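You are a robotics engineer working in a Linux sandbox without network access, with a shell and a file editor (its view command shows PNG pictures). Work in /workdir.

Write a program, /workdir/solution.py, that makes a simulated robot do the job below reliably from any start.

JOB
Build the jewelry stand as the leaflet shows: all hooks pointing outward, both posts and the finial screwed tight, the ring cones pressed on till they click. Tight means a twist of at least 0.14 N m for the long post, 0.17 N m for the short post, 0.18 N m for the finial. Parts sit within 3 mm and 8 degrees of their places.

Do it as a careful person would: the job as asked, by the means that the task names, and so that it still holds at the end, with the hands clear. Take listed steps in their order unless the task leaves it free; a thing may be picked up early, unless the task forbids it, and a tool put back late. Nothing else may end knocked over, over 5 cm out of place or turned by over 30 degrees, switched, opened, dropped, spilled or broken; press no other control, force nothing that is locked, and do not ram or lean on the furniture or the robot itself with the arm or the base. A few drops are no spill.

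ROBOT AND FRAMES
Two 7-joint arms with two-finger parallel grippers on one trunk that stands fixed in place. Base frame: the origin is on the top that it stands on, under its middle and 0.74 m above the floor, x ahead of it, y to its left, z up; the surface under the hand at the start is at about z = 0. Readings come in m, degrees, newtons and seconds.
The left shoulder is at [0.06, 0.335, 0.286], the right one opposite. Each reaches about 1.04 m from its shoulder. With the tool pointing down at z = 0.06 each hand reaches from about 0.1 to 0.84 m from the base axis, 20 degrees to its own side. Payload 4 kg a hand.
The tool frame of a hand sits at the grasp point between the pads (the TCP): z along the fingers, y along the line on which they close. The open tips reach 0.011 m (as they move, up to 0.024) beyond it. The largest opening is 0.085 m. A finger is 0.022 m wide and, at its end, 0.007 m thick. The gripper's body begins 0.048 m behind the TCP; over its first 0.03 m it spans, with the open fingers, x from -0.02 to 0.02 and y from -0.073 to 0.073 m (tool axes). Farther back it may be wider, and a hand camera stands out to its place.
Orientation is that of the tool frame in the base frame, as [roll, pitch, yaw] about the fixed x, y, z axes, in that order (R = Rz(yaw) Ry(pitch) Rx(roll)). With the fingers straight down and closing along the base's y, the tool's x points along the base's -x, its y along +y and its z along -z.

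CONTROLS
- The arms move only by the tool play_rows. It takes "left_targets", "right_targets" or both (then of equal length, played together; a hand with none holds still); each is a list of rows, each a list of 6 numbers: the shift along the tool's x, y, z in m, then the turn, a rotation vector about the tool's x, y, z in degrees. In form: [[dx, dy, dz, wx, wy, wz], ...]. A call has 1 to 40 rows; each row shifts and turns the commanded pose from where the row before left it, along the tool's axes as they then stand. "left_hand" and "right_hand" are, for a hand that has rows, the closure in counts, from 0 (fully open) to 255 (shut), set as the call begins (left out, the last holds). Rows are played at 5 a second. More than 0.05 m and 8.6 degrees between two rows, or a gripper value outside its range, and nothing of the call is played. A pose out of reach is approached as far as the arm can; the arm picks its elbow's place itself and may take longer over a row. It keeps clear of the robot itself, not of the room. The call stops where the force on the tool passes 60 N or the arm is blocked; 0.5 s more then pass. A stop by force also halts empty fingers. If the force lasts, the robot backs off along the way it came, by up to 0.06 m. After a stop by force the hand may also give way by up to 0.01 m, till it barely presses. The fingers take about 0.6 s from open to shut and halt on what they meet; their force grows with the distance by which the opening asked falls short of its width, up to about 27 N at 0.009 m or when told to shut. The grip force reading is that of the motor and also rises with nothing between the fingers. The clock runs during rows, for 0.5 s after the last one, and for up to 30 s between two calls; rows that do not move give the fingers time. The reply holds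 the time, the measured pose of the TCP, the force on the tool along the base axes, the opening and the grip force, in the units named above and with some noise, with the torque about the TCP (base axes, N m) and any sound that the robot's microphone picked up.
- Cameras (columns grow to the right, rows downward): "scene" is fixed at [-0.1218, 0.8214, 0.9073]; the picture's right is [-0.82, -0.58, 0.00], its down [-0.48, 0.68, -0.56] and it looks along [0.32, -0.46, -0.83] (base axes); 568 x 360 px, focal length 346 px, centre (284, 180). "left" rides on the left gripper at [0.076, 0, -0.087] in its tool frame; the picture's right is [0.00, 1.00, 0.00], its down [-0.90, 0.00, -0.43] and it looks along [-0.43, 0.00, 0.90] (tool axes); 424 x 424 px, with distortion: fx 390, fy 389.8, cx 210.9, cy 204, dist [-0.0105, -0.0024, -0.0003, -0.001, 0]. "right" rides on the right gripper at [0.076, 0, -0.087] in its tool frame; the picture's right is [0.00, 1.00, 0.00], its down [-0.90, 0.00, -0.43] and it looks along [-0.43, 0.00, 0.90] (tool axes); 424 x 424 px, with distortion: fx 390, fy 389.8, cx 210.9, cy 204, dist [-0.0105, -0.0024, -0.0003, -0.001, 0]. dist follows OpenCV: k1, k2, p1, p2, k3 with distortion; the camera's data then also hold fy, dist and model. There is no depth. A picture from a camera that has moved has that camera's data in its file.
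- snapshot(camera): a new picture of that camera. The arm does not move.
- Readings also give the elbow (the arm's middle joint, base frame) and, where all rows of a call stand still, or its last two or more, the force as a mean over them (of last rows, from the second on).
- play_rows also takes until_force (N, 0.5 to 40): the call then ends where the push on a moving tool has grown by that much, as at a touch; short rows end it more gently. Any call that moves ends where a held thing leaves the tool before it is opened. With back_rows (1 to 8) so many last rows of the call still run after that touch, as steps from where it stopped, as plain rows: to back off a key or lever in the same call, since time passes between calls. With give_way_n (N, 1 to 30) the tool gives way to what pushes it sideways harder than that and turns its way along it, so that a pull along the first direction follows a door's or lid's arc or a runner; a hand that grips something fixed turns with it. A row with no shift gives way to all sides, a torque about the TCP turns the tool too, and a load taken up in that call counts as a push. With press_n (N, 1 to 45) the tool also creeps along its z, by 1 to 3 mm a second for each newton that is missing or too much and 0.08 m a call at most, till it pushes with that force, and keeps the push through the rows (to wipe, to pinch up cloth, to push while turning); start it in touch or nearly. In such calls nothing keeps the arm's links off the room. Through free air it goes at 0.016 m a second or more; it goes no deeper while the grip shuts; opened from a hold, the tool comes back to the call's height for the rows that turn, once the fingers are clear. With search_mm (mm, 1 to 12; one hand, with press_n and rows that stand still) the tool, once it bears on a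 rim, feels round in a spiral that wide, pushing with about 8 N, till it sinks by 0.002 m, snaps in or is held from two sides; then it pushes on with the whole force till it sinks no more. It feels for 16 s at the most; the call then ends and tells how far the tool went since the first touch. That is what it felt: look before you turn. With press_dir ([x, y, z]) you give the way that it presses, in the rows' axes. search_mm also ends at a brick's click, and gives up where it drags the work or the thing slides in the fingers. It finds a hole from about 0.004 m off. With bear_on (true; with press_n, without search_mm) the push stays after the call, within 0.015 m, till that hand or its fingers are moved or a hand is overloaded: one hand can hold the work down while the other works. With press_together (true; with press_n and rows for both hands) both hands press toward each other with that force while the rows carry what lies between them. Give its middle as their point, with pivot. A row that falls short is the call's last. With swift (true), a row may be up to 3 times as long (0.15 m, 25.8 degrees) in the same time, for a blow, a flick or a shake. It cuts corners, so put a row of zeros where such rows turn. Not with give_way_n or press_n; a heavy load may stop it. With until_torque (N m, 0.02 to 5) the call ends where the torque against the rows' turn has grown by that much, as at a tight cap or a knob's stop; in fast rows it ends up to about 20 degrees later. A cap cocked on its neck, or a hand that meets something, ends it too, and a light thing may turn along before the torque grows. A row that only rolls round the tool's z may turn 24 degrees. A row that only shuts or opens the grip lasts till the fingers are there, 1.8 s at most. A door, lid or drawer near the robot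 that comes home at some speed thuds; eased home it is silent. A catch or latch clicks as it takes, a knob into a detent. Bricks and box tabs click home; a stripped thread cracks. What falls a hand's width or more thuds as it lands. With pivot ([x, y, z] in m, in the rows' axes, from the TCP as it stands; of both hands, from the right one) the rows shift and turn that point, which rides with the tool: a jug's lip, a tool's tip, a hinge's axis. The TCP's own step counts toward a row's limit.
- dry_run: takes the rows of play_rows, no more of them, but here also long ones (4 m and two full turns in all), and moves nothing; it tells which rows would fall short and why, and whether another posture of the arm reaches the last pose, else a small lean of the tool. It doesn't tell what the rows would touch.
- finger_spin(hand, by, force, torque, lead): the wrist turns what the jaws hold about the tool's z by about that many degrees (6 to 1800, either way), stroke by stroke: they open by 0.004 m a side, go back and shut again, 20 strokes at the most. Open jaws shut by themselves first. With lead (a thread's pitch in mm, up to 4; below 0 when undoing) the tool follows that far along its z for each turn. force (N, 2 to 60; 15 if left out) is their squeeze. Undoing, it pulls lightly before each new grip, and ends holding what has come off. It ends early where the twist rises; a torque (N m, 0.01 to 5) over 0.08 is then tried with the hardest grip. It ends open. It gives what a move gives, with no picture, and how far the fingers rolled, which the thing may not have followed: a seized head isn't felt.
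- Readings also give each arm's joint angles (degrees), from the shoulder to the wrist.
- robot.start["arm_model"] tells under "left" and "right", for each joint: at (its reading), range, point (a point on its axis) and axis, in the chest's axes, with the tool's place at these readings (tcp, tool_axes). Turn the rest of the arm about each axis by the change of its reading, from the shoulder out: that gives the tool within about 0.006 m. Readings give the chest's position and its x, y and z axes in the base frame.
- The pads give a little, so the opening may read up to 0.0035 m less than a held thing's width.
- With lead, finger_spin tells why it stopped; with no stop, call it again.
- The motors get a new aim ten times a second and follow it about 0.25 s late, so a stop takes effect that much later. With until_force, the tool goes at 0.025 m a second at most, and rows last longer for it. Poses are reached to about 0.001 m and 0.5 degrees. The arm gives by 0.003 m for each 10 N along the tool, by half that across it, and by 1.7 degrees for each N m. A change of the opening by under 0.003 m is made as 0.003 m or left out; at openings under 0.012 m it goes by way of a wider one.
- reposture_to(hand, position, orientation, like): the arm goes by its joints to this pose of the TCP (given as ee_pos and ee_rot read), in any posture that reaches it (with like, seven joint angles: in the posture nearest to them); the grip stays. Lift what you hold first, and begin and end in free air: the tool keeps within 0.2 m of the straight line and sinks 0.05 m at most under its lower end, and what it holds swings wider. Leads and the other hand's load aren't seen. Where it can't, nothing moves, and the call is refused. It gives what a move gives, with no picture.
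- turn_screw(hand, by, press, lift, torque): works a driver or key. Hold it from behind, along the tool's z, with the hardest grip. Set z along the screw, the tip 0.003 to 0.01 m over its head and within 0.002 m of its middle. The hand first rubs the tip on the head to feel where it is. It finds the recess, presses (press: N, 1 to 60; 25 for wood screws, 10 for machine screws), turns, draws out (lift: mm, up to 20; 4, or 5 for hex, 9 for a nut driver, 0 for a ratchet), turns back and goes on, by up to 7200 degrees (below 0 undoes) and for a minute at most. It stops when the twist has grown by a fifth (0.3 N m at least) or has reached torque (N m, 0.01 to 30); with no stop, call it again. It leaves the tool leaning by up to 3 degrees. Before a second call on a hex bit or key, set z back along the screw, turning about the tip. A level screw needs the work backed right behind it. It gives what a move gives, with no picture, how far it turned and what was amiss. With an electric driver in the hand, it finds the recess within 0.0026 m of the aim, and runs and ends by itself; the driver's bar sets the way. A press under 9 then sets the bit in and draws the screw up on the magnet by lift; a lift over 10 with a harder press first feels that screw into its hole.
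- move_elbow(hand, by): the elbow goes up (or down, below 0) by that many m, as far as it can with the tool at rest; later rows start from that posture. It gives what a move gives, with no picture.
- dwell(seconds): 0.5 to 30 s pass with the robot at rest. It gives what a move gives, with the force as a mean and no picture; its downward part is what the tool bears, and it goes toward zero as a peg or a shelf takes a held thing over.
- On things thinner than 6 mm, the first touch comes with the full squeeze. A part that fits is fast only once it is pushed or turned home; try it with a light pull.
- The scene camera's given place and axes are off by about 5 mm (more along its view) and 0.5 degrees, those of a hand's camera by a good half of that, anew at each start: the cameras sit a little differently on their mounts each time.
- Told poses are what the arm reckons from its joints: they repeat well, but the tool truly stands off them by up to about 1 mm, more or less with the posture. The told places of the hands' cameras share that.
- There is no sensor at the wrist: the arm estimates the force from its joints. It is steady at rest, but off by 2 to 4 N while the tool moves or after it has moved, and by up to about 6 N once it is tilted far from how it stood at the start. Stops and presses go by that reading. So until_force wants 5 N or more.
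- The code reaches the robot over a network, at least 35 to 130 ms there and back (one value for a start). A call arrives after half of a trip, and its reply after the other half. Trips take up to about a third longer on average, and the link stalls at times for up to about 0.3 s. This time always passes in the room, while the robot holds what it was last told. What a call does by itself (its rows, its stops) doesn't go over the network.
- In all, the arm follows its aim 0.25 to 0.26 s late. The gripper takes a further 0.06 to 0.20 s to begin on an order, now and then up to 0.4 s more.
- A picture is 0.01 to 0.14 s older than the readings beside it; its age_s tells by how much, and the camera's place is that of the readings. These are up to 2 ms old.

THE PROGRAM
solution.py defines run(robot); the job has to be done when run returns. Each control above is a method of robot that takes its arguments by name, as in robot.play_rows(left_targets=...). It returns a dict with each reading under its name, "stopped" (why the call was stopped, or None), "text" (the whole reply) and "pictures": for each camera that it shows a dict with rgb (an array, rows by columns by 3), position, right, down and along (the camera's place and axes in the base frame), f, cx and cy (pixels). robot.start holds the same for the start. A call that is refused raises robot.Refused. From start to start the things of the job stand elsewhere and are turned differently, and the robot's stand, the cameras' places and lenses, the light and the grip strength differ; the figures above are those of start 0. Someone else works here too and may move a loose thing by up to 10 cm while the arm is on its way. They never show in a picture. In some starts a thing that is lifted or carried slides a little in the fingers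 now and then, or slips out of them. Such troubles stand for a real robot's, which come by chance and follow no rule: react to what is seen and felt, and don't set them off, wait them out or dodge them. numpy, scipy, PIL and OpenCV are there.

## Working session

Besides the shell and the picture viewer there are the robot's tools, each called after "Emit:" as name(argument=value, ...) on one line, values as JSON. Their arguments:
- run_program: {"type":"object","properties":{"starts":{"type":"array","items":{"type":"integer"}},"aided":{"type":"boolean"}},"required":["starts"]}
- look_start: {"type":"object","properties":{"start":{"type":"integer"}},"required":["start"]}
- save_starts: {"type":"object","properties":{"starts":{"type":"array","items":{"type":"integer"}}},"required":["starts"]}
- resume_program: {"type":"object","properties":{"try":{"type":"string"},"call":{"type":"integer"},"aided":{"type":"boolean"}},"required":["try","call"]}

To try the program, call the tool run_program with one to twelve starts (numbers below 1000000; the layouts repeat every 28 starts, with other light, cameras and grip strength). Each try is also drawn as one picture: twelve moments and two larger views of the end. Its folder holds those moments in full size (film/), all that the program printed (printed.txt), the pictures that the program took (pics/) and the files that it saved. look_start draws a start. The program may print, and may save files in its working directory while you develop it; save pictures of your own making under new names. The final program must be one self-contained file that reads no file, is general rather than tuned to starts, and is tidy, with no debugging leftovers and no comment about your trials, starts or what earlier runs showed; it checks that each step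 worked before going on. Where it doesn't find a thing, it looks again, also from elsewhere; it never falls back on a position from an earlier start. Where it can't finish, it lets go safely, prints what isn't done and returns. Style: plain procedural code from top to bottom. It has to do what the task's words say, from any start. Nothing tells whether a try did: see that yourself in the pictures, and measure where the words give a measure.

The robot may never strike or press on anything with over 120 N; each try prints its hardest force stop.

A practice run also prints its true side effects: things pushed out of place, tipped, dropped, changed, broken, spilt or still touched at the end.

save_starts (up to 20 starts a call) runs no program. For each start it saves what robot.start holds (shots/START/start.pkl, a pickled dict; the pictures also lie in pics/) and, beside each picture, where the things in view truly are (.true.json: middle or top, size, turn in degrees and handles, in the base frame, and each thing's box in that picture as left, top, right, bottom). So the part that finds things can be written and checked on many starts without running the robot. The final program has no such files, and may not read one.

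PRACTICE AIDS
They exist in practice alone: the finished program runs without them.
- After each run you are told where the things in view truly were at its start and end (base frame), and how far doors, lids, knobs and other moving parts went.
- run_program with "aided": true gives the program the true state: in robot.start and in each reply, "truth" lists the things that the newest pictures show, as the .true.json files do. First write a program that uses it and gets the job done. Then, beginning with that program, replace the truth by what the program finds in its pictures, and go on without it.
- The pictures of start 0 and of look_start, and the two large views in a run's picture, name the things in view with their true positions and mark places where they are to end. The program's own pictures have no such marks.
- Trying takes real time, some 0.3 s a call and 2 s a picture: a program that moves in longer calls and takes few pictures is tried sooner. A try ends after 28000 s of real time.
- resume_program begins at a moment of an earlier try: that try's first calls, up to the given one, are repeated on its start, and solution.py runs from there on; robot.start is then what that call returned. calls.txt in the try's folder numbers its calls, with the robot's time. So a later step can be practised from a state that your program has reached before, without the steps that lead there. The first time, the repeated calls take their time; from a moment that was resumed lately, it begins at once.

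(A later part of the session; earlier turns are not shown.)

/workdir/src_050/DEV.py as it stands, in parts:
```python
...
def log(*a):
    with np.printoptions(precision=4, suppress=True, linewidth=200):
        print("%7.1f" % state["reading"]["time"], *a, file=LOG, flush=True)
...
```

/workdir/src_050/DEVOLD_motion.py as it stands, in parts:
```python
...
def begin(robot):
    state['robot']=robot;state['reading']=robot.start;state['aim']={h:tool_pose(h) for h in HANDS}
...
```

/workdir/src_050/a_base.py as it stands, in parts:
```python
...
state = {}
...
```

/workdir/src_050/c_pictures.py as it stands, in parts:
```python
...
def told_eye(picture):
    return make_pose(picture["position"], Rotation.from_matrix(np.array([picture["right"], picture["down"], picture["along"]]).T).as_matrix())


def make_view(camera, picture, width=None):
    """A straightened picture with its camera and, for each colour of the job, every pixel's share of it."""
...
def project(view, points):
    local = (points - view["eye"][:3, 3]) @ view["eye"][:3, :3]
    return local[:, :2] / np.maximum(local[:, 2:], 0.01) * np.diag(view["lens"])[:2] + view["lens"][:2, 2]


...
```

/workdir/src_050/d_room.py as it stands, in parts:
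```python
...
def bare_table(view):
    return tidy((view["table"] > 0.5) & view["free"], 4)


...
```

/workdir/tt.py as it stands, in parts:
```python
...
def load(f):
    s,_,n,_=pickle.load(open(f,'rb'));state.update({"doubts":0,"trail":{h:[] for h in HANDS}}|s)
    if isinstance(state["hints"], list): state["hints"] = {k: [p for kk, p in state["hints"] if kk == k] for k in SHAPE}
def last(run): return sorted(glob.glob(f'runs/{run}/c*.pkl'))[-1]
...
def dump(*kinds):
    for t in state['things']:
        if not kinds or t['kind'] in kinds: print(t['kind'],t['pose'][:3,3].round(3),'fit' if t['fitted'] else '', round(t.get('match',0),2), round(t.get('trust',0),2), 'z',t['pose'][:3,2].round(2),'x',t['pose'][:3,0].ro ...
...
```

```bash
cd /workdir && cat > t61.py <<'E'
exec(open('tt.py').read())
class R: pass
rows=[]
for d in sorted(glob.glob('shots/*'),key=lambda d:int(d[6:])):
    r=R(); r.start=pickle.load(open(d+'/start.pkl','rb'))
    shots=begin(r)
    T=state['table']
    lv=[]
    for cam,p,w in shots:
        soft=cv2.GaussianBlur(np.array(p['rgb'],np.float32),(0,0),0.7)+3; tint=np.log(soft[...,[0,2]]/soft[...,1:2]); sm=cv2.blur(tint,(9,9))
        g=-sm.mean(2)*(soft[...,1]>25)*(np.abs(sm[...,0]-sm[...,1])<0.35); lv.append(np.percentile(g,93))
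    rows.append((int(d[6:]),*T.min(0),*T.max(0),*lv,*np.concatenate([state['table tint'][c][0] for c in ('scene','left','right')])))
A=np.array(rows); np.set_printoptions(precision=2,suppress=True,linewidth=200)
print(np.percentile(A,[0,2,10,50,90,98,100],axis=0)[:,1:])
print(A[(A[:,1]<-0.2)|(A[:,3]>0.85)])
np.save('tmp/A61.npy',A)
from PIL import Image
W=Image.new('RGB',(568+848,424))
for x,c in ((0,'scene'),(568,'left'),(992,'right')): W.paste(Image.open(f'shots/2151/pics/000_{c}.png'),(x,0))
W.save('tmp/m.png')
E
python t61.py
```

```text
[[-1.27 -1.4   0.72  0.36  0.11  0.16  0.17 -0.34 -0.28 -0.28 -0.31 -0.3  -0.27]
 [-0.37 -1.08  0.73  0.42  0.17  0.18  0.18 -0.29 -0.27 -0.25 -0.28 -0.27 -0.27]
 [-0.12 -0.99  0.76  0.51  0.18  0.19  0.19 -0.24 -0.25 -0.23 -0.25 -0.24 -0.24]
 [-0.07 -0.74  0.78  0.74  0.2   0.21  0.21 -0.19 -0.19 -0.18 -0.2  -0.19 -0.2 ]
 [-0.06 -0.46  0.8   1.01  0.22  0.23  0.22 -0.14 -0.14 -0.14 -0.15 -0.15 -0.15]
 [-0.05 -0.35  1.18  1.1   0.23  0.25  0.24 -0.12 -0.13 -0.12 -0.12 -0.13 -0.12]
 [-0.05 -0.33  1.5   1.5   0.25  0.26  0.24  0.03 -0.1  -0.1  -0.09 -0.11 -0.11]]
[[  13.     -0.15   -0.37    1.24    0.92    0.2     0.2     0.2    -0.22   -0.17   -0.15   -0.22   -0.19   -0.19]
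 [1021.     -0.21   -0.53    1.25    1.04    0.2     0.21    0.2    -0.16   -0.23   -0.15   -0.24   -0.16   -0.23]
 [1049.     -0.41   -0.55    1.14    0.81    0.18    0.2     0.21   -0.08   -0.27   -0.17   -0.2    -0.14   -0.25]
 [1077.     -0.37   -0.5     1.12    0.79    0.21    0.21    0.21   -0.21   -0.21   -0.14   -0.25   -0.21   -0.2 ]
 [2151.     -1.27   -1.4     1.5     1.5     0.11    0.22    0.22    0.03   -0.14   -0.16   -0.26   -0.18   -0.24]
 [3009.     -0.38   -0.48    0.92    0.73    0.19    0.19    0.19   -0.23   -0.13   -0.24   -0.13   -0.23   -0.13]]
```

View /workdir/tmp/m.png

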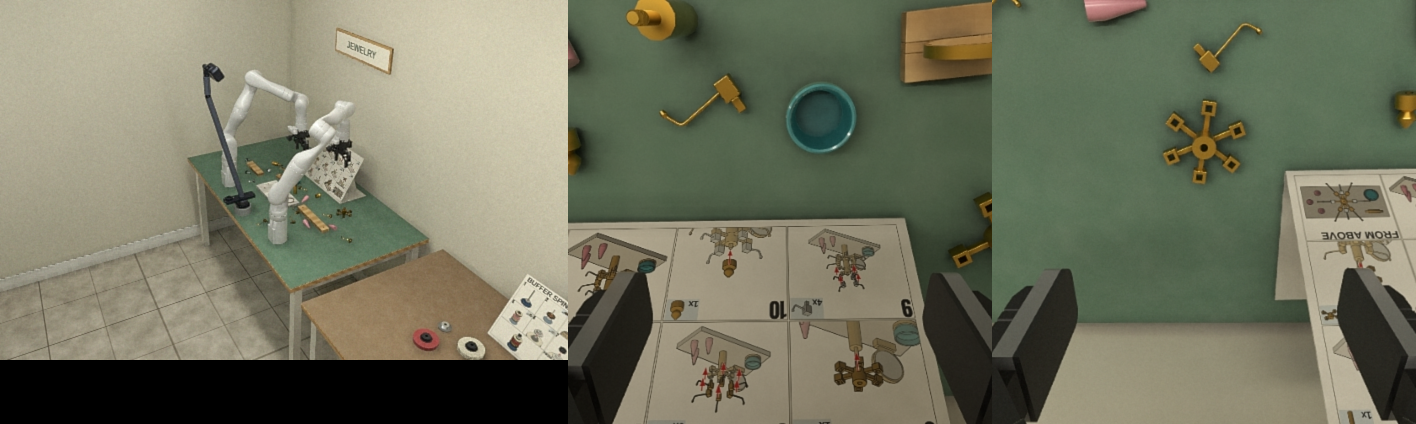

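```bash
cd /workdir && cat > t62.py <<'E'
exec(open('tt.py').read())
import sys
from PIL import Image
class R: pass
ns=sys.argv[1:]
W=Image.new('RGB',(568*3,360*((len(ns)+2)//3)))
for i,n in enumerate(ns):
    r=R(); r.start=pickle.load(open(f'shots/{n}/start.pkl','rb'))
    shots=begin(r)
    v=make_view(*shots[0]); im=v['rgb'].astype(np.uint8).copy(); m=bare_table(v)>0; im[m]=im[m]//2+np.array([127,0,127],np.uint8)
    T=state['table']; cv2.polylines(im,[project(v,np.c_[T,0*T[:,0]]).astype(np.int32)],True,(255,255,0),1)
    W.paste(Image.fromarray(im),(i%3*568,i//3*360)); print(n,v['eye'][:3,3].round(2))
W.save('tmp/m.png')
E
python t62.py 13 1021 1049 3009 23 2108
```

```text
13 [-0.38 -0.16  0.76]
1021 [-0.7  -0.16  0.97]
1049 [0.61 1.05 1.26]
3009 [0.53 1.12 0.7 ]
23 [-0.14 -0.49  1.  ]
2108 [-0.16  0.24  0.99]
```

View /workdir/tmp/m.png

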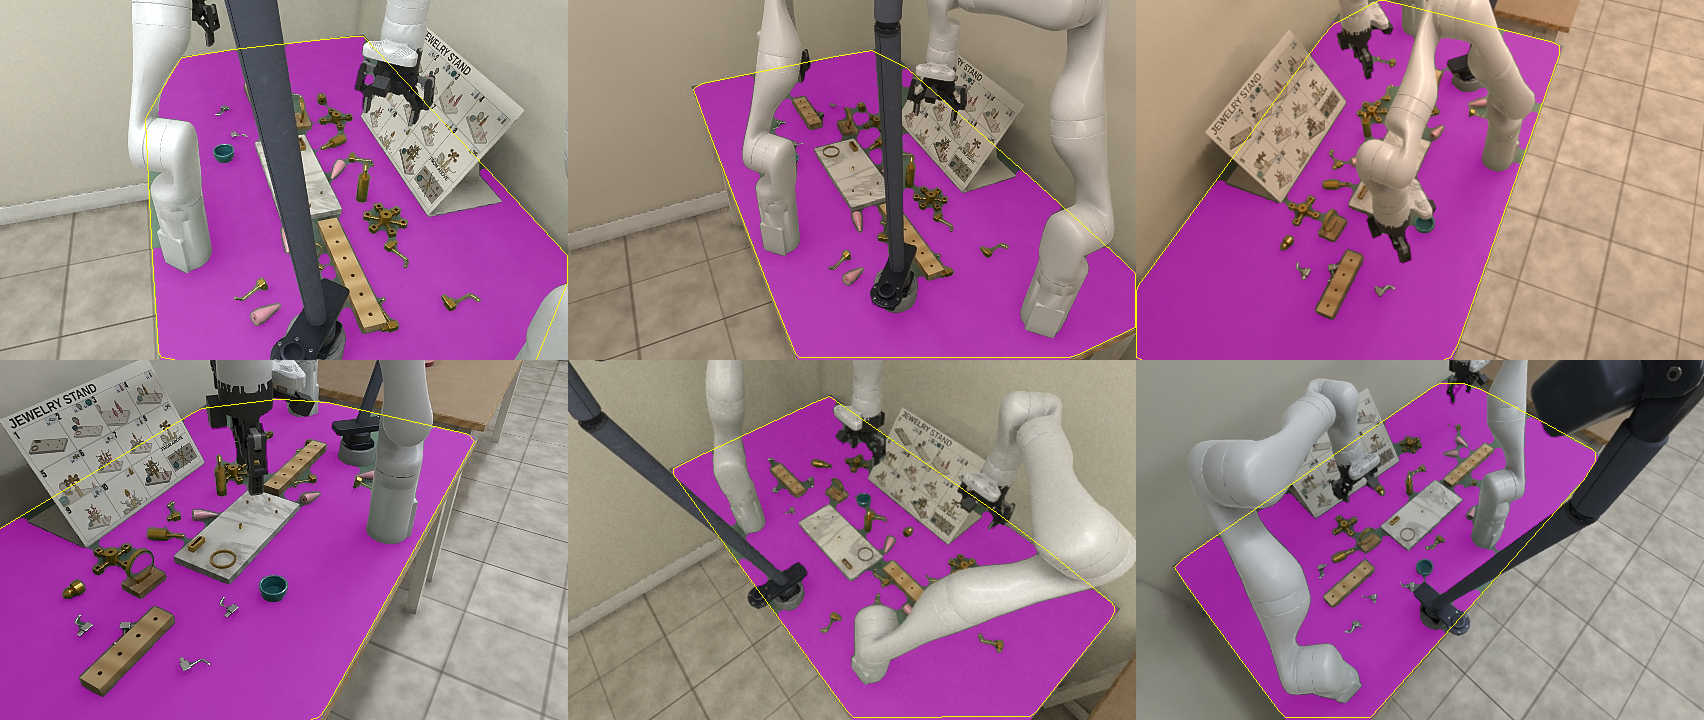

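```bash
cd /workdir && grep -h "repost.*\['" runs/056_start2151/log.txt | cut -c1-330 | head -5; echo; grep -h -o "\[[\"']stopped.*" runs/0[345]*/log.txt | sed 's/[0-9.]\+/N/g; s/left\|right/H/g' | cut -c1-150 | sort | uniq -c | sort -rn | head -20; python - <<'E'
import glob,pickle,numpy as np
out=[]
for d in sorted(glob.glob('runs/056*')+glob.glob('runs/048*')):
    T={'left':[],'right':[]}
    for f in sorted(glob.glob(d+'/v*.pkl')):
        s=pickle.load(open(f,'rb'))['state']['table tint']
        for h in T: T[h].append(s[h][0])
    out.append((d[-4:],[round(float(np.linalg.norm(np.diff(T[h],axis=0),axis=1).max()),2) for h in T],[round(float(np.linalg.norm(T[h]-T[h][0],axis=1).max()),2) for h in T]))
print(out)
E
```

```text
  382.9   #167 repost l  [0.3436, 0.2748, 0.256] F [5.0, 2.4, 28.2] w 0.0775 42.0 ['stops so far: 1, the hardest at 67 N', 'stopped (left hand): the force on the tool passed its limit at 67 N (the readings are from after the stop); the commanded pose is now the measured one']
  384.2   #168 repost l  [0.308, 0.2779, 0.2504] F [0.8, 1.3, 13.7] w 0.0749 15.0 ['stops so far: 2, the hardest at 71 N', 'stopped (left hand): the force on the tool passed its limit at 71 N (the readings are from after the stop); the commanded pose is now the measured one']
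  385.5   #169 repost l  [0.2822, 0.2656, 0.2551] F [23.4, -5.7, 47.7] w 0.0723 4.0 ['stops so far: 2, the hardest at 71 N']
  387.3   #170 repost l  [0.285, 0.2061, 0.2435] F [1.7, -1.4, 13.7] w 0.0744 42.0 ['stops so far: 3, the hardest at 71 N', 'stopped (left hand): the force on the tool passed its limit at 66 N (the readings are from after the stop); the commanded pose is now the measured one']
  392.8   #171 repost l  [0.4666, -0.1548, 0.192] F [0.8, -3.3, -0.7] w 0.0728 8.0 ['stops so far: 3, the hardest at 71 N']

   1550 ['stopped in row N (H hand): FORCE; ']
      1 ['stopped in row N (H hand): the held thing H the tool; the commanded pose is now the measured one']
[('1149', [0.04, 0.05], [0.04, 0.04]), ('1151', [0.04, 0.05], [0.04, 0.04]), ('1155', [0.06, 0.04], [0.04, 0.05]), ('1157', [0.05, 0.05], [0.04, 0.04]), ('1158', [0.06, 0.05], [0.04, 0.04]), ('1159', [0.06, 0.04], [0.05, 0.04]), ('1161', [0.06, 0.04], [0.06, 0.04]), ('1163', [0.04, 0.03], [0.04, 0.03]), ('1167', [0.06, 0.04], [0.05, 0.04]), ('1173', [0.07, 0.05], [0.05, 0.04]), ('2017', [0.04, 0.05], [0.06, 0.04]), ('2108', [0.05, 0.07], [0.05, 0.06]), ('2130', [0.04, 0.03], [0.04, 0.04]), ('2134', [0.06, 0.05], [0.03, 0.05]), ('2136', [0.05, 0.05], [0.04, 0.05]), ('2142', [0.06, 0.04], [0.05, 0.05]), ('2144', [0.06, 0.05], [0.05, 0.05]), ('2149', [0.04, 0.04], [0.03, 0.05]), ('2151', [0.21, 0.01], [0.22, 0.02]), ('2154', [0.05, 0.06], [0.05, 0.06]), ('2155', [0.05, 0.04], [0.04, 0.05])]
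```

```bash
cd /workdir && grep -E "TROUBLE|PLAN|RESCUE|SHOVE|SQUEEZE|NEIGH|EXAM|FOUND|gripped|spot" runs/056_start2130/log.txt | cut -c1-170 | head -60; python - <<'E'
exec(open('tt.py').read())
load(last('056_start2130')); dump('cone','long hook')
from PIL import Image, ImageDraw
P=np.array([[0.145,-0.345,0.01]])
c=[]
for f in sorted(glob.glob('runs/056_start2130/v*.pkl')):
    d=pickle.load(open(f,'rb')); p=d['picture']; v={'eye':told_eye(p),'lens':state['lens'][d['hand']]}
    px=project(v,P)[0]; dist=np.linalg.norm(P[0]-v['eye'][:3,3])
    if (np.abs(px-212)<150).all(): c.append((dist,f,px,p['rgb'],d['truth']))
c=sorted(sorted(c,key=lambda e:e[0])[:8],key=lambda e:e[1])
W=Image.new('RGB',(1600,800))
for i,(dist,f,px,rgb,tr) in enumerate(c):
    im=Image.fromarray(np.array(rgb,np.uint8)).crop((px[0]-100,px[1]-100,px[0]+100,px[1]+100)).resize((400,400)); ImageDraw.Draw(im).text((3,3),f[-8:]+' %.2f'%dist,fill='yellow'); W.paste(im,(i%4*400,i//4*400))
W.save('tmp/m.png')
print([t for t in tr if np.hypot(t['centre'][0]-0.145,t['centre'][1]+0.345)<0.1])
E
```

```text
   89.0 FOUND {}
   89.0 RESCUE cone [ 0.1499 -0.3434  0.0087] 694.1164
  124.3 spot cone 0.9949 1.0 [ 0.1389 -0.3168  0.0151]
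  135.3 gripped 0.0625 0.0593 [ 0.0001 -0.     -0.0012]
  138.1 TROUBLE the cone was not gripped well
  138.1 RESCUE cone [ 0.1501 -0.3459  0.0092] 695.2825
  155.0 spot cone 0.9667 1.0 [ 0.1353 -0.315   0.015 ]
  161.9 gripped 0.0036 0.0593 [-0.003   0.0015 -0.0047]
  165.6 TROUBLE the cone was not gripped well
  165.6 PLAN mirror [('l', [0], 0, 19, [0.32, 0.07]), ('l', [0], 0, 21, [0.33, -0.04])]
  184.3 spot mirror 0.9 1.0 [0.3188 0.0713 0.    ]
  191.0 gripped 0.0079 0.008 [ 0.0003 -0.0007 -0.0007]
  209.8 PLAN dish [('l', [0], 0, 63, [0.15, 0.04]), ('l', [0], 0, 15, [0.26, -0.04])]
  213.1 spot dish 0.9071 1.0 [ 0.1466  0.0342 -0.0003]
  220.1 gripped 0.0536 0.0546 [ 0.0004 -0.      0.0007]
  238.1 PLAN cone [('r', [22], 0, 359, [0.22, -0.55]), ('r', [22], 0, 15, [0.24, -0.66]), ('r', [16], 0, 15, [0.24, -0.66]), ('r', [16], 0, 180, [0.32, -0.23])]
  264.2 spot cone 0.9935 0.8407 [ 0.219  -0.5556  0.0147]
  270.1 gripped 0.0236 0.024 [ 0.0006 -0.0006 -0.0015]
  300.4 PLAN cone [('r', [17], 0, 3, [0.26, -0.68]), ('r', [17], 0, 187, [0.32, -0.23])]
  308.4 spot cone 0.9587 1.0 [ 0.2589 -0.6778  0.0001]
  314.2 gripped 0.0239 0.024 [ 0.0001 -0.0004 -0.001 ]
  338.3 PLAN cone [('r', [28], 0, 21, [0.41, -0.3]), ('r', [28], 0, 27, [0.4, -0.47]), ('l', [22], 0, 137, [0.4, -0.47]), ('l', [22], 0, 27, [0.4, 0.14]), ('l', [16], 0, 
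  343.1 spot cone 1.0 1.0 [ 0.4107 -0.301   0.015 ]
  351.2 gripped 0.0236 0.024 [-0.0008  0.0001  0.0001]
  364.6 PLAN cone [('r', [22], 0, 170, [0.4, -0.47]), ('r', [22], 0, 63, [0.4, 0.14]), ('l', [16], 0, 37, [0.4, 0.14]), ('l', [16], 0, 107, [0.24, -0.24])]
  380.1 spot cone 1.0 0.8571 [ 0.3991 -0.4697  0.0148]
  387.2 gripped 0.0236 0.024 [ 0.0006 -0.0009 -0.0012]
  412.0 PLAN cone [('l', [16], 0, 80, [0.4, 0.14]), ('l', [16], 0, 115, [0.24, -0.24])]
  423.4 spot cone 0.9464 1.0 [0.3977 0.1415 0.    ]
  431.5 gripped 0.0236 0.024 [-0.0002 -0.0004 -0.0004]
  464.0 TROUBLE there was no way to fit a cone
  471.4 TROUBLE there was no way to fit a cone
  535.1 TROUBLE a cone was missing
  559.7 TROUBLE there was no way to fit a cone
  622.1 TROUBLE a cone was missing
  653.3 TROUBLE there was no way to fit a cone
  710.5 TROUBLE a cone was missing
  732.7 TROUBLE there was no way to fit a cone
  797.2 TROUBLE a cone was missing
  823.2 TROUBLE there was no way to fit a cone
  885.8 TROUBLE a cone was missing
  914.5 TROUBLE there was no way to fit a cone
  974.8 TROUBLE a cone was missing
 1001.1 TROUBLE there was no way to fit a cone
 1062.8 TROUBLE a cone was missing
 1090.3 TROUBLE there was no way to fit a cone
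 1157.0 TROUBLE a cone was missing
 1187.5 TROUBLE there was no way to fit a cone
 1251.7 TROUBLE a cone was missing
 1277.3 TROUBLE there was no way to fit a cone
 1339.6 TROUBLE a cone was missing
 1364.9 TROUBLE there was no way to fit a cone
long hook [ 0.531 -0.463  0.007]  0.9 1.01 z [-0.79  0.62 -0.  ] x [-0.62 -0.79 -0.  ]
long hook [ 0.451 -0.163  0.007]  0.9 1.6 z [0.84 0.54 0.  ] x [-0.54  0.84  0.  ]
cone [ 0.244 -0.236  0.017] fit 0.94 0.3 z [ 0. -0.  1.] x [-0.34  0.94  0.01]
long hook [ 0.109 -0.19   0.007]  0.94 1.12 z [-0.17 -0.99  0.  ] x [ 0.99 -0.17  0.  ]
long hook [ 0.098 -0.133  0.007]  0.91 1.08 z [ 0.52 -0.85 -0.  ] x [0.85 0.52 0.  ]
cone [ 0.324 -0.236  0.017] fit 0.97 0.3 z [ 0. -0.  1.] x [ 0.98  0.17 -0.  ]
long hook [ 0.171 -0.548  0.007]  0.94 1.85 z [-0.95 -0.32 -0.  ] x [ 0.32 -0.95 -0.  ]
cone [ 0.122 -0.341  0.015]  0.82 1.33 z [-0.6  -0.78 -0.19] x [ 0.12  0.15 -0.98]
long hook [ 0.162 -0.342  0.007]  0.58 0.76 z [-0.09  1.    0.  ] x [-1.   -0.09  0.  ]
long hook [0.228 0.12  0.012]  0.79 0.75 z [0.09 0.33 0.94] x [ 0.26  0.9  -0.34]
[{'name': 'long hook', 'centre': [0.141, -0.347, 0.017], 'size': [0.066, 0.014, 0.037], 'yaw': -160.0, 'tilt': 90, 'foot_top_z': [0.0, 0.035]}, {'name': 'ring cone', 'centre': [0.104, -0.365, 0.008], 'size': [0.024, 0.024, 0.058], 'yaw': 163.0, 'tilt': 100, 'foot_top_z': [-0.013, 0.029]}]
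```

View /workdir/tmp/m.png

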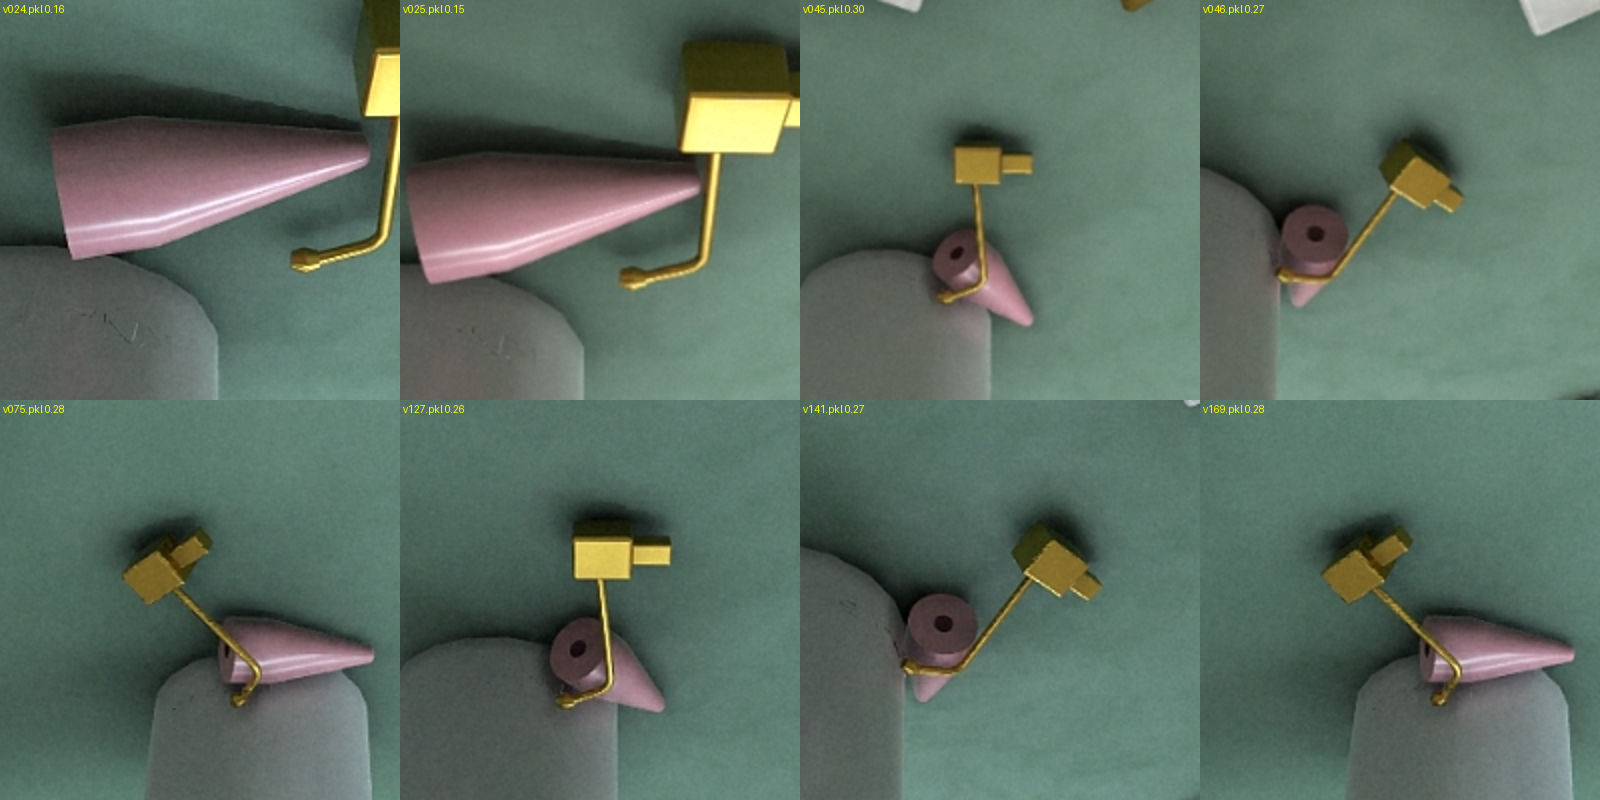

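```bash
cd /workdir && wc -l src/* && cat src/a_base.py && cat src/c_pictures.py
```

```text
    53 src/DEV.py
    62 src/DEVOLD_motion.py
    26 src/T_a.py
    20 src/T_b.py
    14 src/T_m.py
    36 src/T_s.py
    17 src/T_survey.py
   106 src/a_base.py
   130 src/b_shapes.py
   216 src/c_pictures.py
   139 src/d_room.py
   246 src/e_motion.py
   182 src/f_finding.py
   173 src/g_survey.py
   261 src/h_grasps.py
   269 src/i_handling.py
   438 src/j_building.py
    58 src/k_run.py
  2446 total
"""Builds the jewelry stand.

The hand cameras survey the table. Each part is then picked up in the leaflet's order, stood up by way of the
table where need be, measured in the fingers, lowered into its seat, made fast, and checked by eye.
"""

from contextlib import suppress
from itertools import islice, takewhile

import cv2
import numpy as np
from scipy.spatial import ConvexHull, cKDTree
from scipy.spatial.transform import Rotation

HANDS = ("left", "right")
OTHER = {"left": "right", "right": "left"}
SHOULDER = {"left": np.array([0.06, 0.33, 0.286]), "right": np.array([0.06, -0.33, 0.286])}
JOINT_SIGN = {"left": np.array([-1, 1, 1, 1, 1, 1, 1]), "right": np.array([1, 1, -1, 1, -1, 1, -1])}
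UPPER_ARM, FOREARM, WRIST_TO_TCP = 0.4208, 0.3144, 0.3095
OPEN = 0.0853
STILL = [0.0] * 6
RANDOM = np.random.default_rng(0)

state = {}


# ---------------------------------------------------------------- poses

def shift(x=0.0, y=0.0, z=0.0):
    pose = np.eye(4)
    pose[:3, 3] = x, y, z
    return pose


def turn(axis, degrees):
    i, j = {"x": (1, 2), "y": (2, 0), "z": (0, 1)}[axis]
    cos, sin = np.cos(np.radians(degrees)), np.sin(np.radians(degrees))
    pose = np.eye(4)
    pose[i, i], pose[i, j], pose[j, i], pose[j, j] = cos, -sin, sin, cos
    return pose


def make_pose(position, axes):
    pose = np.eye(4)
    pose[:3, :3], pose[:3, 3] = axes, position
    return pose


def inverse(pose):
    return make_pose(-pose[:3, :3].T @ pose[:3, 3], pose[:3, :3].T)


def apply(pose, points):
    return np.asarray(points) @ pose[:3, :3].T + pose[:3, 3]


def twist_pose(twist):
    return make_pose(twist[:3], Rotation.from_rotvec(twist[3:]).as_matrix())


def gap(a, b):
    """Distance in metres and angle in degrees between two poses."""
    cos = (np.trace(a[:3, :3].T @ b[:3, :3]) - 1) / 2
    return np.linalg.norm(a[:3, 3] - b[:3, 3]), np.degrees(np.arccos(np.clip(cos, -1, 1)))


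def heading(vector):
    return np.degrees(np.arctan2(vector[1], vector[0]))


def wrap(degrees, period=360):
    return (degrees + period / 2) % period - period / 2


# ---------------------------------------------------------------- arm kinematics

def arm_chain(hand, joints):
    """Elbow, wrist and tool pose for joint angles that are all counted about +z and +y."""
    upper = shift(*SHOULDER[hand]) @ turn("z", joints[0]) @ turn("y", joints[1]) @ shift(z=UPPER_ARM)
    lower = upper @ turn("z", joints[2]) @ turn("y", joints[3]) @ shift(z=FOREARM)
    tool = lower @ turn("z", joints[4]) @ turn("y", joints[5]) @ turn("z", joints[6] + 180) @ shift(z=WRIST_TO_TCP)
    return upper[:3, 3], lower[:3, 3], tool


def freedom(joints):
    """How far, in degrees, postures are from the singular ones, in which the arm cannot tell the force on its tool."""
    return np.hypot(joints[..., 5], np.minimum(np.abs(joints[..., 1]), np.abs(np.abs(joints[..., 4]) - 90)))


def solve_arm(hand, tools, room=6):
    """For each of many tool poses, the two elbow-up postures; NaN where out of reach or too near the wrist's limits."""
    reach = tools[:, :3, 3] - WRIST_TO_TCP * tools[:, :3, 2] - SHOULDER[hand]
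    span = np.linalg.norm(reach, axis=1)
    bend = np.arccos(np.clip((span ** 2 - UPPER_ARM ** 2 - FOREARM ** 2) / (2 * UPPER_ARM * FOREARM), -1, 1))
    rise = np.arccos(np.clip((span ** 2 + UPPER_ARM ** 2 - FOREARM ** 2) / (2 * UPPER_ARM * span), -1, 1))
    swing, lean = np.arctan2(reach[:, 1], reach[:, 0]), np.arccos(reach[:, 2] / span) - rise
    wrist = Rotation.from_euler("ZY", np.c_[swing, lean + bend]).as_matrix().transpose(0, 2, 1) @ tools[:, :3, :3]
    first = np.degrees(np.c_[swing, lean, 0 * lean, bend, np.arctan2(wrist[:, 1, 2], wrist[:, 0, 2]),
                             np.arccos(wrist[:, 2, 2].clip(-1, 1)), np.arctan2(-wrist[:, 2, 1], wrist[:, 2, 0])])
    both = np.stack([first, wrap(first * [1, 1, 1, 1, 1, -1, 1] + [0, 0, 0, 0, 180, 0, 180])], 1)
    usable = (np.abs(both[..., 4:]) < np.array([175, 117, 175]) - room).all(2) & (np.abs(span - 0.4895) < 0.2375)[:, None]
    return np.where((usable & (freedom(both) > 15))[..., None], both, np.nan)


def postures(hand, tool, room=10):
    return sorted([joints for joints in solve_arm(hand, tool[None], room)[0] if np.isfinite(joints[0])], key=lambda joints: abs(joints[4]))


# ---------------------------------------------------------------- pictures

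def ramp(values, low, high):
    return np.clip((values - low) / (high - low), 0, 1).astype(np.float32)


def disc(radius):
    return cv2.getStructuringElement(cv2.MORPH_ELLIPSE, (2 * int(radius) + 1,) * 2)


def tidy(mask, radius):
    """A mask without its specks and thin streaks."""
    return cv2.morphologyEx(mask.astype(np.uint8), cv2.MORPH_OPEN, disc(max(1, radius)))


def table_tint(camera, tint, light):
    """The table's tint and brightness in this camera: those of the greenest large area seen lately."""
    smooth = cv2.blur(tint, (9, 9))
    green = -smooth.mean(2) * (light > 25) * (np.abs(smooth[..., 0] - smooth[..., 1]) < 0.35)
    level = np.percentile(green, 93)
    chosen = np.abs(green - level) < 0.04
    if (level > 0.11 and chosen.mean() > 0.15) or camera not in state["table tint"]:
        middle = np.median(smooth[chosen], 0) if level > 0.11 else np.array([-0.2, -0.17])
        chosen = np.linalg.norm(smooth - middle, axis=2) < 0.06
        state["table tint"][camera] = (np.median(smooth[chosen], 0), np.median(light[chosen])) if chosen.any() else (middle, 100)
    return state["table tint"][camera]


def told_eye(picture):
    return make_pose(picture["position"], Rotation.from_matrix(np.array([picture["right"], picture["down"], picture["along"]]).T).as_matrix())


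def make_view(camera, picture, width=None):
    """A straightened picture with its camera and, for each colour of the job, every pixel's share of it."""
    lens = np.array([[picture["f"], 0, picture["cx"]], [0, picture.get("fy", picture["f"]), picture["cy"]], [0, 0, 1]])
    rgb = cv2.undistort(np.array(picture["rgb"], np.uint8), lens, np.array(picture.get("dist", np.zeros(5)))).astype(np.float32)
    soft = cv2.GaussianBlur(rgb, (0, 0), 0.7) + 3
    tint = np.log(soft[..., [0, 2]] / soft[..., 1:2])
    middle, level = table_tint(camera, tint, soft[..., 1])
    red, blue, light = tint[..., 0] - middle[0], tint[..., 1] - middle[1], soft[..., 1] / level
    view = {"shot": (camera, picture, width), "rgb": rgb, "lens": lens, "width": width, "light": light, "oddities": [],
            "shades": np.log(rgb + 0.25 * level),
            "table": ramp(np.hypot(red, blue), 0.14, 0.07),
            "brass": ramp(blue, -0.1, -0.4) * ramp(-blue - 0.8 * red, -0.06, 0.08),
            "wood": ramp(red, 0.22, 0.32) * ramp(blue, 0.0, -0.08) * ramp(-blue - 0.8 * red, 0.08, -0.04),
            "pink": ramp(red, 0.24, 0.4) * ramp(blue, -0.05, 0.05),
            "teal": ramp(red, -0.06, -0.22),
            "marble": ramp(red, 0.04, 0.14) * ramp(blue, -0.16, -0.04) * ramp(red, 0.42, 0.32),
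            "finger": ramp(red, 0.04, 0.16) * ramp(blue, -0.3, -0.1) * ramp(light, 1.7, 1.3)}
    aim_view(view, camera, told_eye(picture))
    size = 0.001 * lens[0, 0] / picture["position"][2]
    pale = tidy(sum(view[colour] for colour in ("table", "wood", "brass", "pink", "teal")) < 0.5, 2 * size)
    view["pale"] = tidy(cv2.morphologyEx(tidy(pale, 6 * size), cv2.MORPH_CLOSE, disc(7 * size)), 22 * size)
    view["pale"] = cv2.dilate(view["pale"], disc(11 * size)) & pale | view["pale"]
    others = view["pale"] | tidy(view["wood"] > 0.5, 3 * size) | tidy(view["pink"] + view["teal"] > 0.5, 2 * size)
    silver = ramp(np.hypot(np.maximum(red, 0), blue), 0.06, 0.17) * (1 - cv2.dilate(others, disc(3)))
    view["metal"] = np.maximum(view["brass"], silver * (1 - cv2.dilate(view["slab"], disc(4))))
    return view


def views_of(shots):
    """The views of some earlier pictures, by what is known now; one at a time, as they take much memory."""
    return (make_view(*shot) for shot in shots)


def aim_view(view, camera, told):
    """Sets a view's camera from the calibration, and marks the slab's pixels and those that the fingers leave free."""
    view["eye"] = told @ state["mount error"].get(camera, np.eye(4))
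    view["free"] = np.ones(view["rgb"].shape[:2], np.uint8)
    if view["width"] is not None:
        view["tool"] = told @ inverse(state["mount"][camera])
        fingers = silhouette(view, placed(pads(view["width"]) + finger_links(view["width"]), view["tool"]))
        view["free"] = 1 - cv2.dilate(fingers, disc(3 if camera in state["mount error"] else 20))
    view["slab"] = silhouette(view, placed(SHAPE["slab"], state["slab"]["pose"]) if state["slab"] else [])


def project(view, points):
    local = (points - view["eye"][:3, 3]) @ view["eye"][:3, :3]
    return local[:, :2] / np.maximum(local[:, 2:], 0.01) * np.diag(view["lens"])[:2] + view["lens"][:2, 2]


def back_project(view, pixels, height):
    """Where the rays through some pixels meet a level plane."""
    pixels = np.atleast_2d(pixels)
    rays = np.c_[(pixels - view["lens"][:2, 2]) / np.diag(view["lens"])[:2], np.ones(len(pixels))] @ view["eye"][:3, :3].T
    return view["eye"][:3, 3] + rays * (height - view["eye"][2, 3]) / np.minimum(rays[:, 2:], -0.01)


def paint(outlines, size):
    mask = np.zeros(size, np.uint8)
    for outline in outlines:
        cv2.fillConvexPoly(mask, cv2.convexHull(np.round(outline.clip(-9000, 9000) * 16).astype(np.int32)), 1, shift=4)
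    return mask


def silhouette(view, solids):
    return paint([project(view, solid) for solid in solids], view["free"].shape)


def pick_pixels(image, pixels):
    """The values of an image at whole pixels, and zero outside it."""
    column, row = np.round(pixels).astype(int).T
    inside = (column >= 0) & (column < image.shape[1]) & (row >= 0) & (row < image.shape[0])
    return np.where(inside, image[row.clip(0, image.shape[0] - 1), column.clip(0, image.shape[1] - 1)], 0)


def sample(image, pixels):
    return cv2.remap(image, pixels.astype(np.float32), None, cv2.INTER_LINEAR, borderMode=cv2.BORDER_REPLICATE)


def contour(view, solids, free):
    """Points along the outline that some solids show in a view, with their pixels, outward normals and the share in sight."""
    flats, points, normals = [project(view, solid) for solid in solids], [], []
    for solid, flat in zip(solids, flats):
        first = cv2.convexHull(flat.astype(np.float32), returnPoints=False).ravel()
        second = np.roll(first, -1)
        sides = flat[second] - flat[first]
        lengths = np.linalg.norm(sides, axis=1) + 1e-9
        ends = np.r_[0, np.cumsum(lengths)]
        along = np.linspace(0, ends[-1], int(np.clip(ends[-1] / 2, 4, 400)) + 2)[1:-1]
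        side = np.searchsorted(ends, along) - 1
        part = ((along - ends[side]) / lengths[side])[:, None]
        points.append(solid[first[side]] * (1 - part) + solid[second[side]] * part)
        normals.append(sides[side, ::-1] * [1, -1] / lengths[side, None])
    points, normals = np.vstack(points), np.vstack(normals)
    pixels = project(view, points)
    covered = paint([2 * flat + 0.5 for flat in flats], 2 * np.array(free.shape))
    outer = sum(pick_pixels(covered, 2 * (pixels + step * normals) + 0.5) for step in (1.2, 3)) == 0
    seen = outer & (pick_pixels(free, pixels + 3 * normals) > 0) & (pick_pixels(free, pixels - 2 * normals) > 0)
    return points[seen], pixels[seen], normals[seen], seen.sum() / max(1, outer.sum())


def creases(view, box, free):
    """Points along those edges of a box that show inside its outline, with their pixels and normals."""
    ray = view["eye"][:3, 3] - box
    corner = np.argmin(np.linalg.norm(ray, axis=1))
    edges = np.array([box[corner ^ bit] - box[corner] for bit in (1, 2, 4)])
    facing = -edges @ ray[corner] > 0.2 * np.linalg.norm(edges, axis=1) * np.linalg.norm(ray[corner])
    found = [np.zeros((0, 7))]
    for axis in np.flatnonzero(np.roll(facing, 1) & np.roll(facing, -1)):
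        side = np.diff(project(view, box[corner] + np.outer([0, 1], edges[axis])), axis=0)[0]
        points = box[corner] + np.outer(np.linspace(0.1, 0.9, int(np.linalg.norm(side) / 2.5) + 1), edges[axis])
        found.append(np.c_[points, project(view, points), np.tile(side[::-1] * [1, -1] / (np.linalg.norm(side) + 1e-9), (len(points), 1))])
    found = np.vstack(found)
    return np.split(found[pick_pixels(free, found[:, 3:5]) > 0], [3, 5], axis=1)


def find_sharp_edges(view, pixels, normals, reach):
    """How far along each normal there is a sharp edge of any colour that runs the right way, and whether there is one."""
    steps, tangents = np.arange(-reach - 1.5, reach + 1.51, 0.5), normals[:, None, ::-1] * [1, -1]
    strips = [sample(view["shades"], pixels[:, None] + steps[:, None] * normals[:, None] + side * tangents) for side in (-1.5, 0, 1.5)]
    profile = sum(strips) / 3
    across = np.linalg.norm(profile[:, 4:] - profile[:, :-4], axis=2)
    along = np.linalg.norm(strips[0] - strips[2], axis=2)[:, 2:-2]
    peaks = (across[:, 1:-1] >= np.maximum(across[:, :-2], across[:, 2:])) & (across[:, 1:-1] > np.maximum(along[:, 1:-1], 0.12))
    merit = peaks * np.minimum(across[:, 1:-1], 0.5) * (1 - 0.5 * (steps[3:-3] / reach) ** 2)
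    rows, best = np.arange(len(pixels)), merit.argmax(1)
    before, peak, after = [across[rows, best + offset] for offset in range(3)]
    return steps[3:-3][best] + np.clip(0.25 * (after - before) / (2 * peak - before - after + 1e-6), -0.3, 0.3), peaks.any(1)


def find_edges(view, colour, pixels, normals, reach):
    """How far along each normal the colour ends, and whether it does end there."""
    if colour == "sharp":
        return find_sharp_edges(view, pixels, normals, reach)
    steps = np.arange(-reach - 3, reach + 3.01, 0.5)
    shares = sample(view[colour], pixels[:, None] + steps[:, None] * normals[:, None])
    sums = np.cumsum(np.c_[np.zeros(len(shares)), shares], 1)
    at = np.arange(6, len(steps) - 6)
    drop = (sums[:, at] - sums[:, at - 4] - sums[:, at + 5] + sums[:, at + 1]) / 4
    best = np.argmax(drop * (1 - 0.3 * (steps[at] / reach) ** 2), 1)
    rough, fine = steps[at][best], np.arange(-2.5, 2.51, 0.5)
    colours = sample(view["rgb"], pixels[:, None] + (rough[:, None] + fine)[..., None] * normals[:, None])
    change = colours[:, :3].mean(1) - colours[:, -3:].mean(1)
    slopes = np.maximum(np.einsum("nsc,nc->ns", colours[:, :-2] - colours[:, 2:], change), 0) ** 2 + 1e-9
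    return rough + (slopes * fine[1:-1]).sum(1) / slopes.sum(1), drop.max(1) > 0.22


def fit(sights, pose, play, frame=None, reaches=(8, 5, 3, 2)):
    """Moves a pose until the outlines of its solids lie on the edges in the pictures.

    A sight is a view, a colour, solids and a mask of the usable pixels. The play tells how far the pose may be off, in
    millimetres along and degrees about the axes of the frame (by default level axes at the pose).
    Returns the pose, the share of the outline in sight that matches, and the share that is in sight."""
    frame = shift(*pose[:3, 3]) if frame is None else frame
    play = np.r_[np.array(play[:3]) / 1000, np.radians(play[3:])]
    local, twist = inverse(frame) @ pose, np.zeros(6)
    for reach in (*reaches, 0):
        pose = frame @ twist_pose(twist) @ local
        centre = frame[:3, 3] + frame[:3, :3] @ twist[:3]
        slopes, misses, total, shown = [np.zeros((0, 6))], [np.zeros(0)], 0, []
        for view, colour, solids, free in sights:
            points, pixels, normals, share = contour(view, placed(solids, pose), free)
            if colour == "sharp" and any(solids is SHAPE[kind] for kind in HOOKS):
                points, pixels, normals = map(np.vstack, zip((points, pixels, normals), creases(view, apply(pose, HOOK_BLOCK), free)))
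            total += len(points)
            shown.append(share)
            if len(points):
                miss, found = find_edges(view, colour, pixels, normals, reach or 2)
                points, pixels, normals = points[found], pixels[found], normals[found]
                pull = np.array([((project(view, points + 1e-5 * axis) - pixels) * normals).sum(1) for axis in np.eye(3)]).T / 1e-5
                slopes.append(np.c_[pull @ frame[:3, :3], np.cross(points - centre, pull) @ frame[:3, :3]] * play)
                misses.append(miss[found])
        slopes, misses, step = np.vstack(slopes), np.concatenate(misses), np.zeros(6)
        if not reach:
            return pose, (np.abs(misses) < 1.3).sum() / max(total, 8), max(shown)
        for _ in range(4):
            weights = 1 / (1 + ((misses - slopes @ step) / max(0.5, reach / 4)) ** 2)
            step = np.linalg.solve(slopes.T @ (slopes * weights[:, None]) + 2 * np.eye(6), slopes.T @ (weights * misses) - 2 * twist / play)
        twist = twist + step * play


def best_fit(sights, guesses, *options):
    return max([fit(sights, guess, *options) for guess in guesses], key=lambda result: result[1])
```

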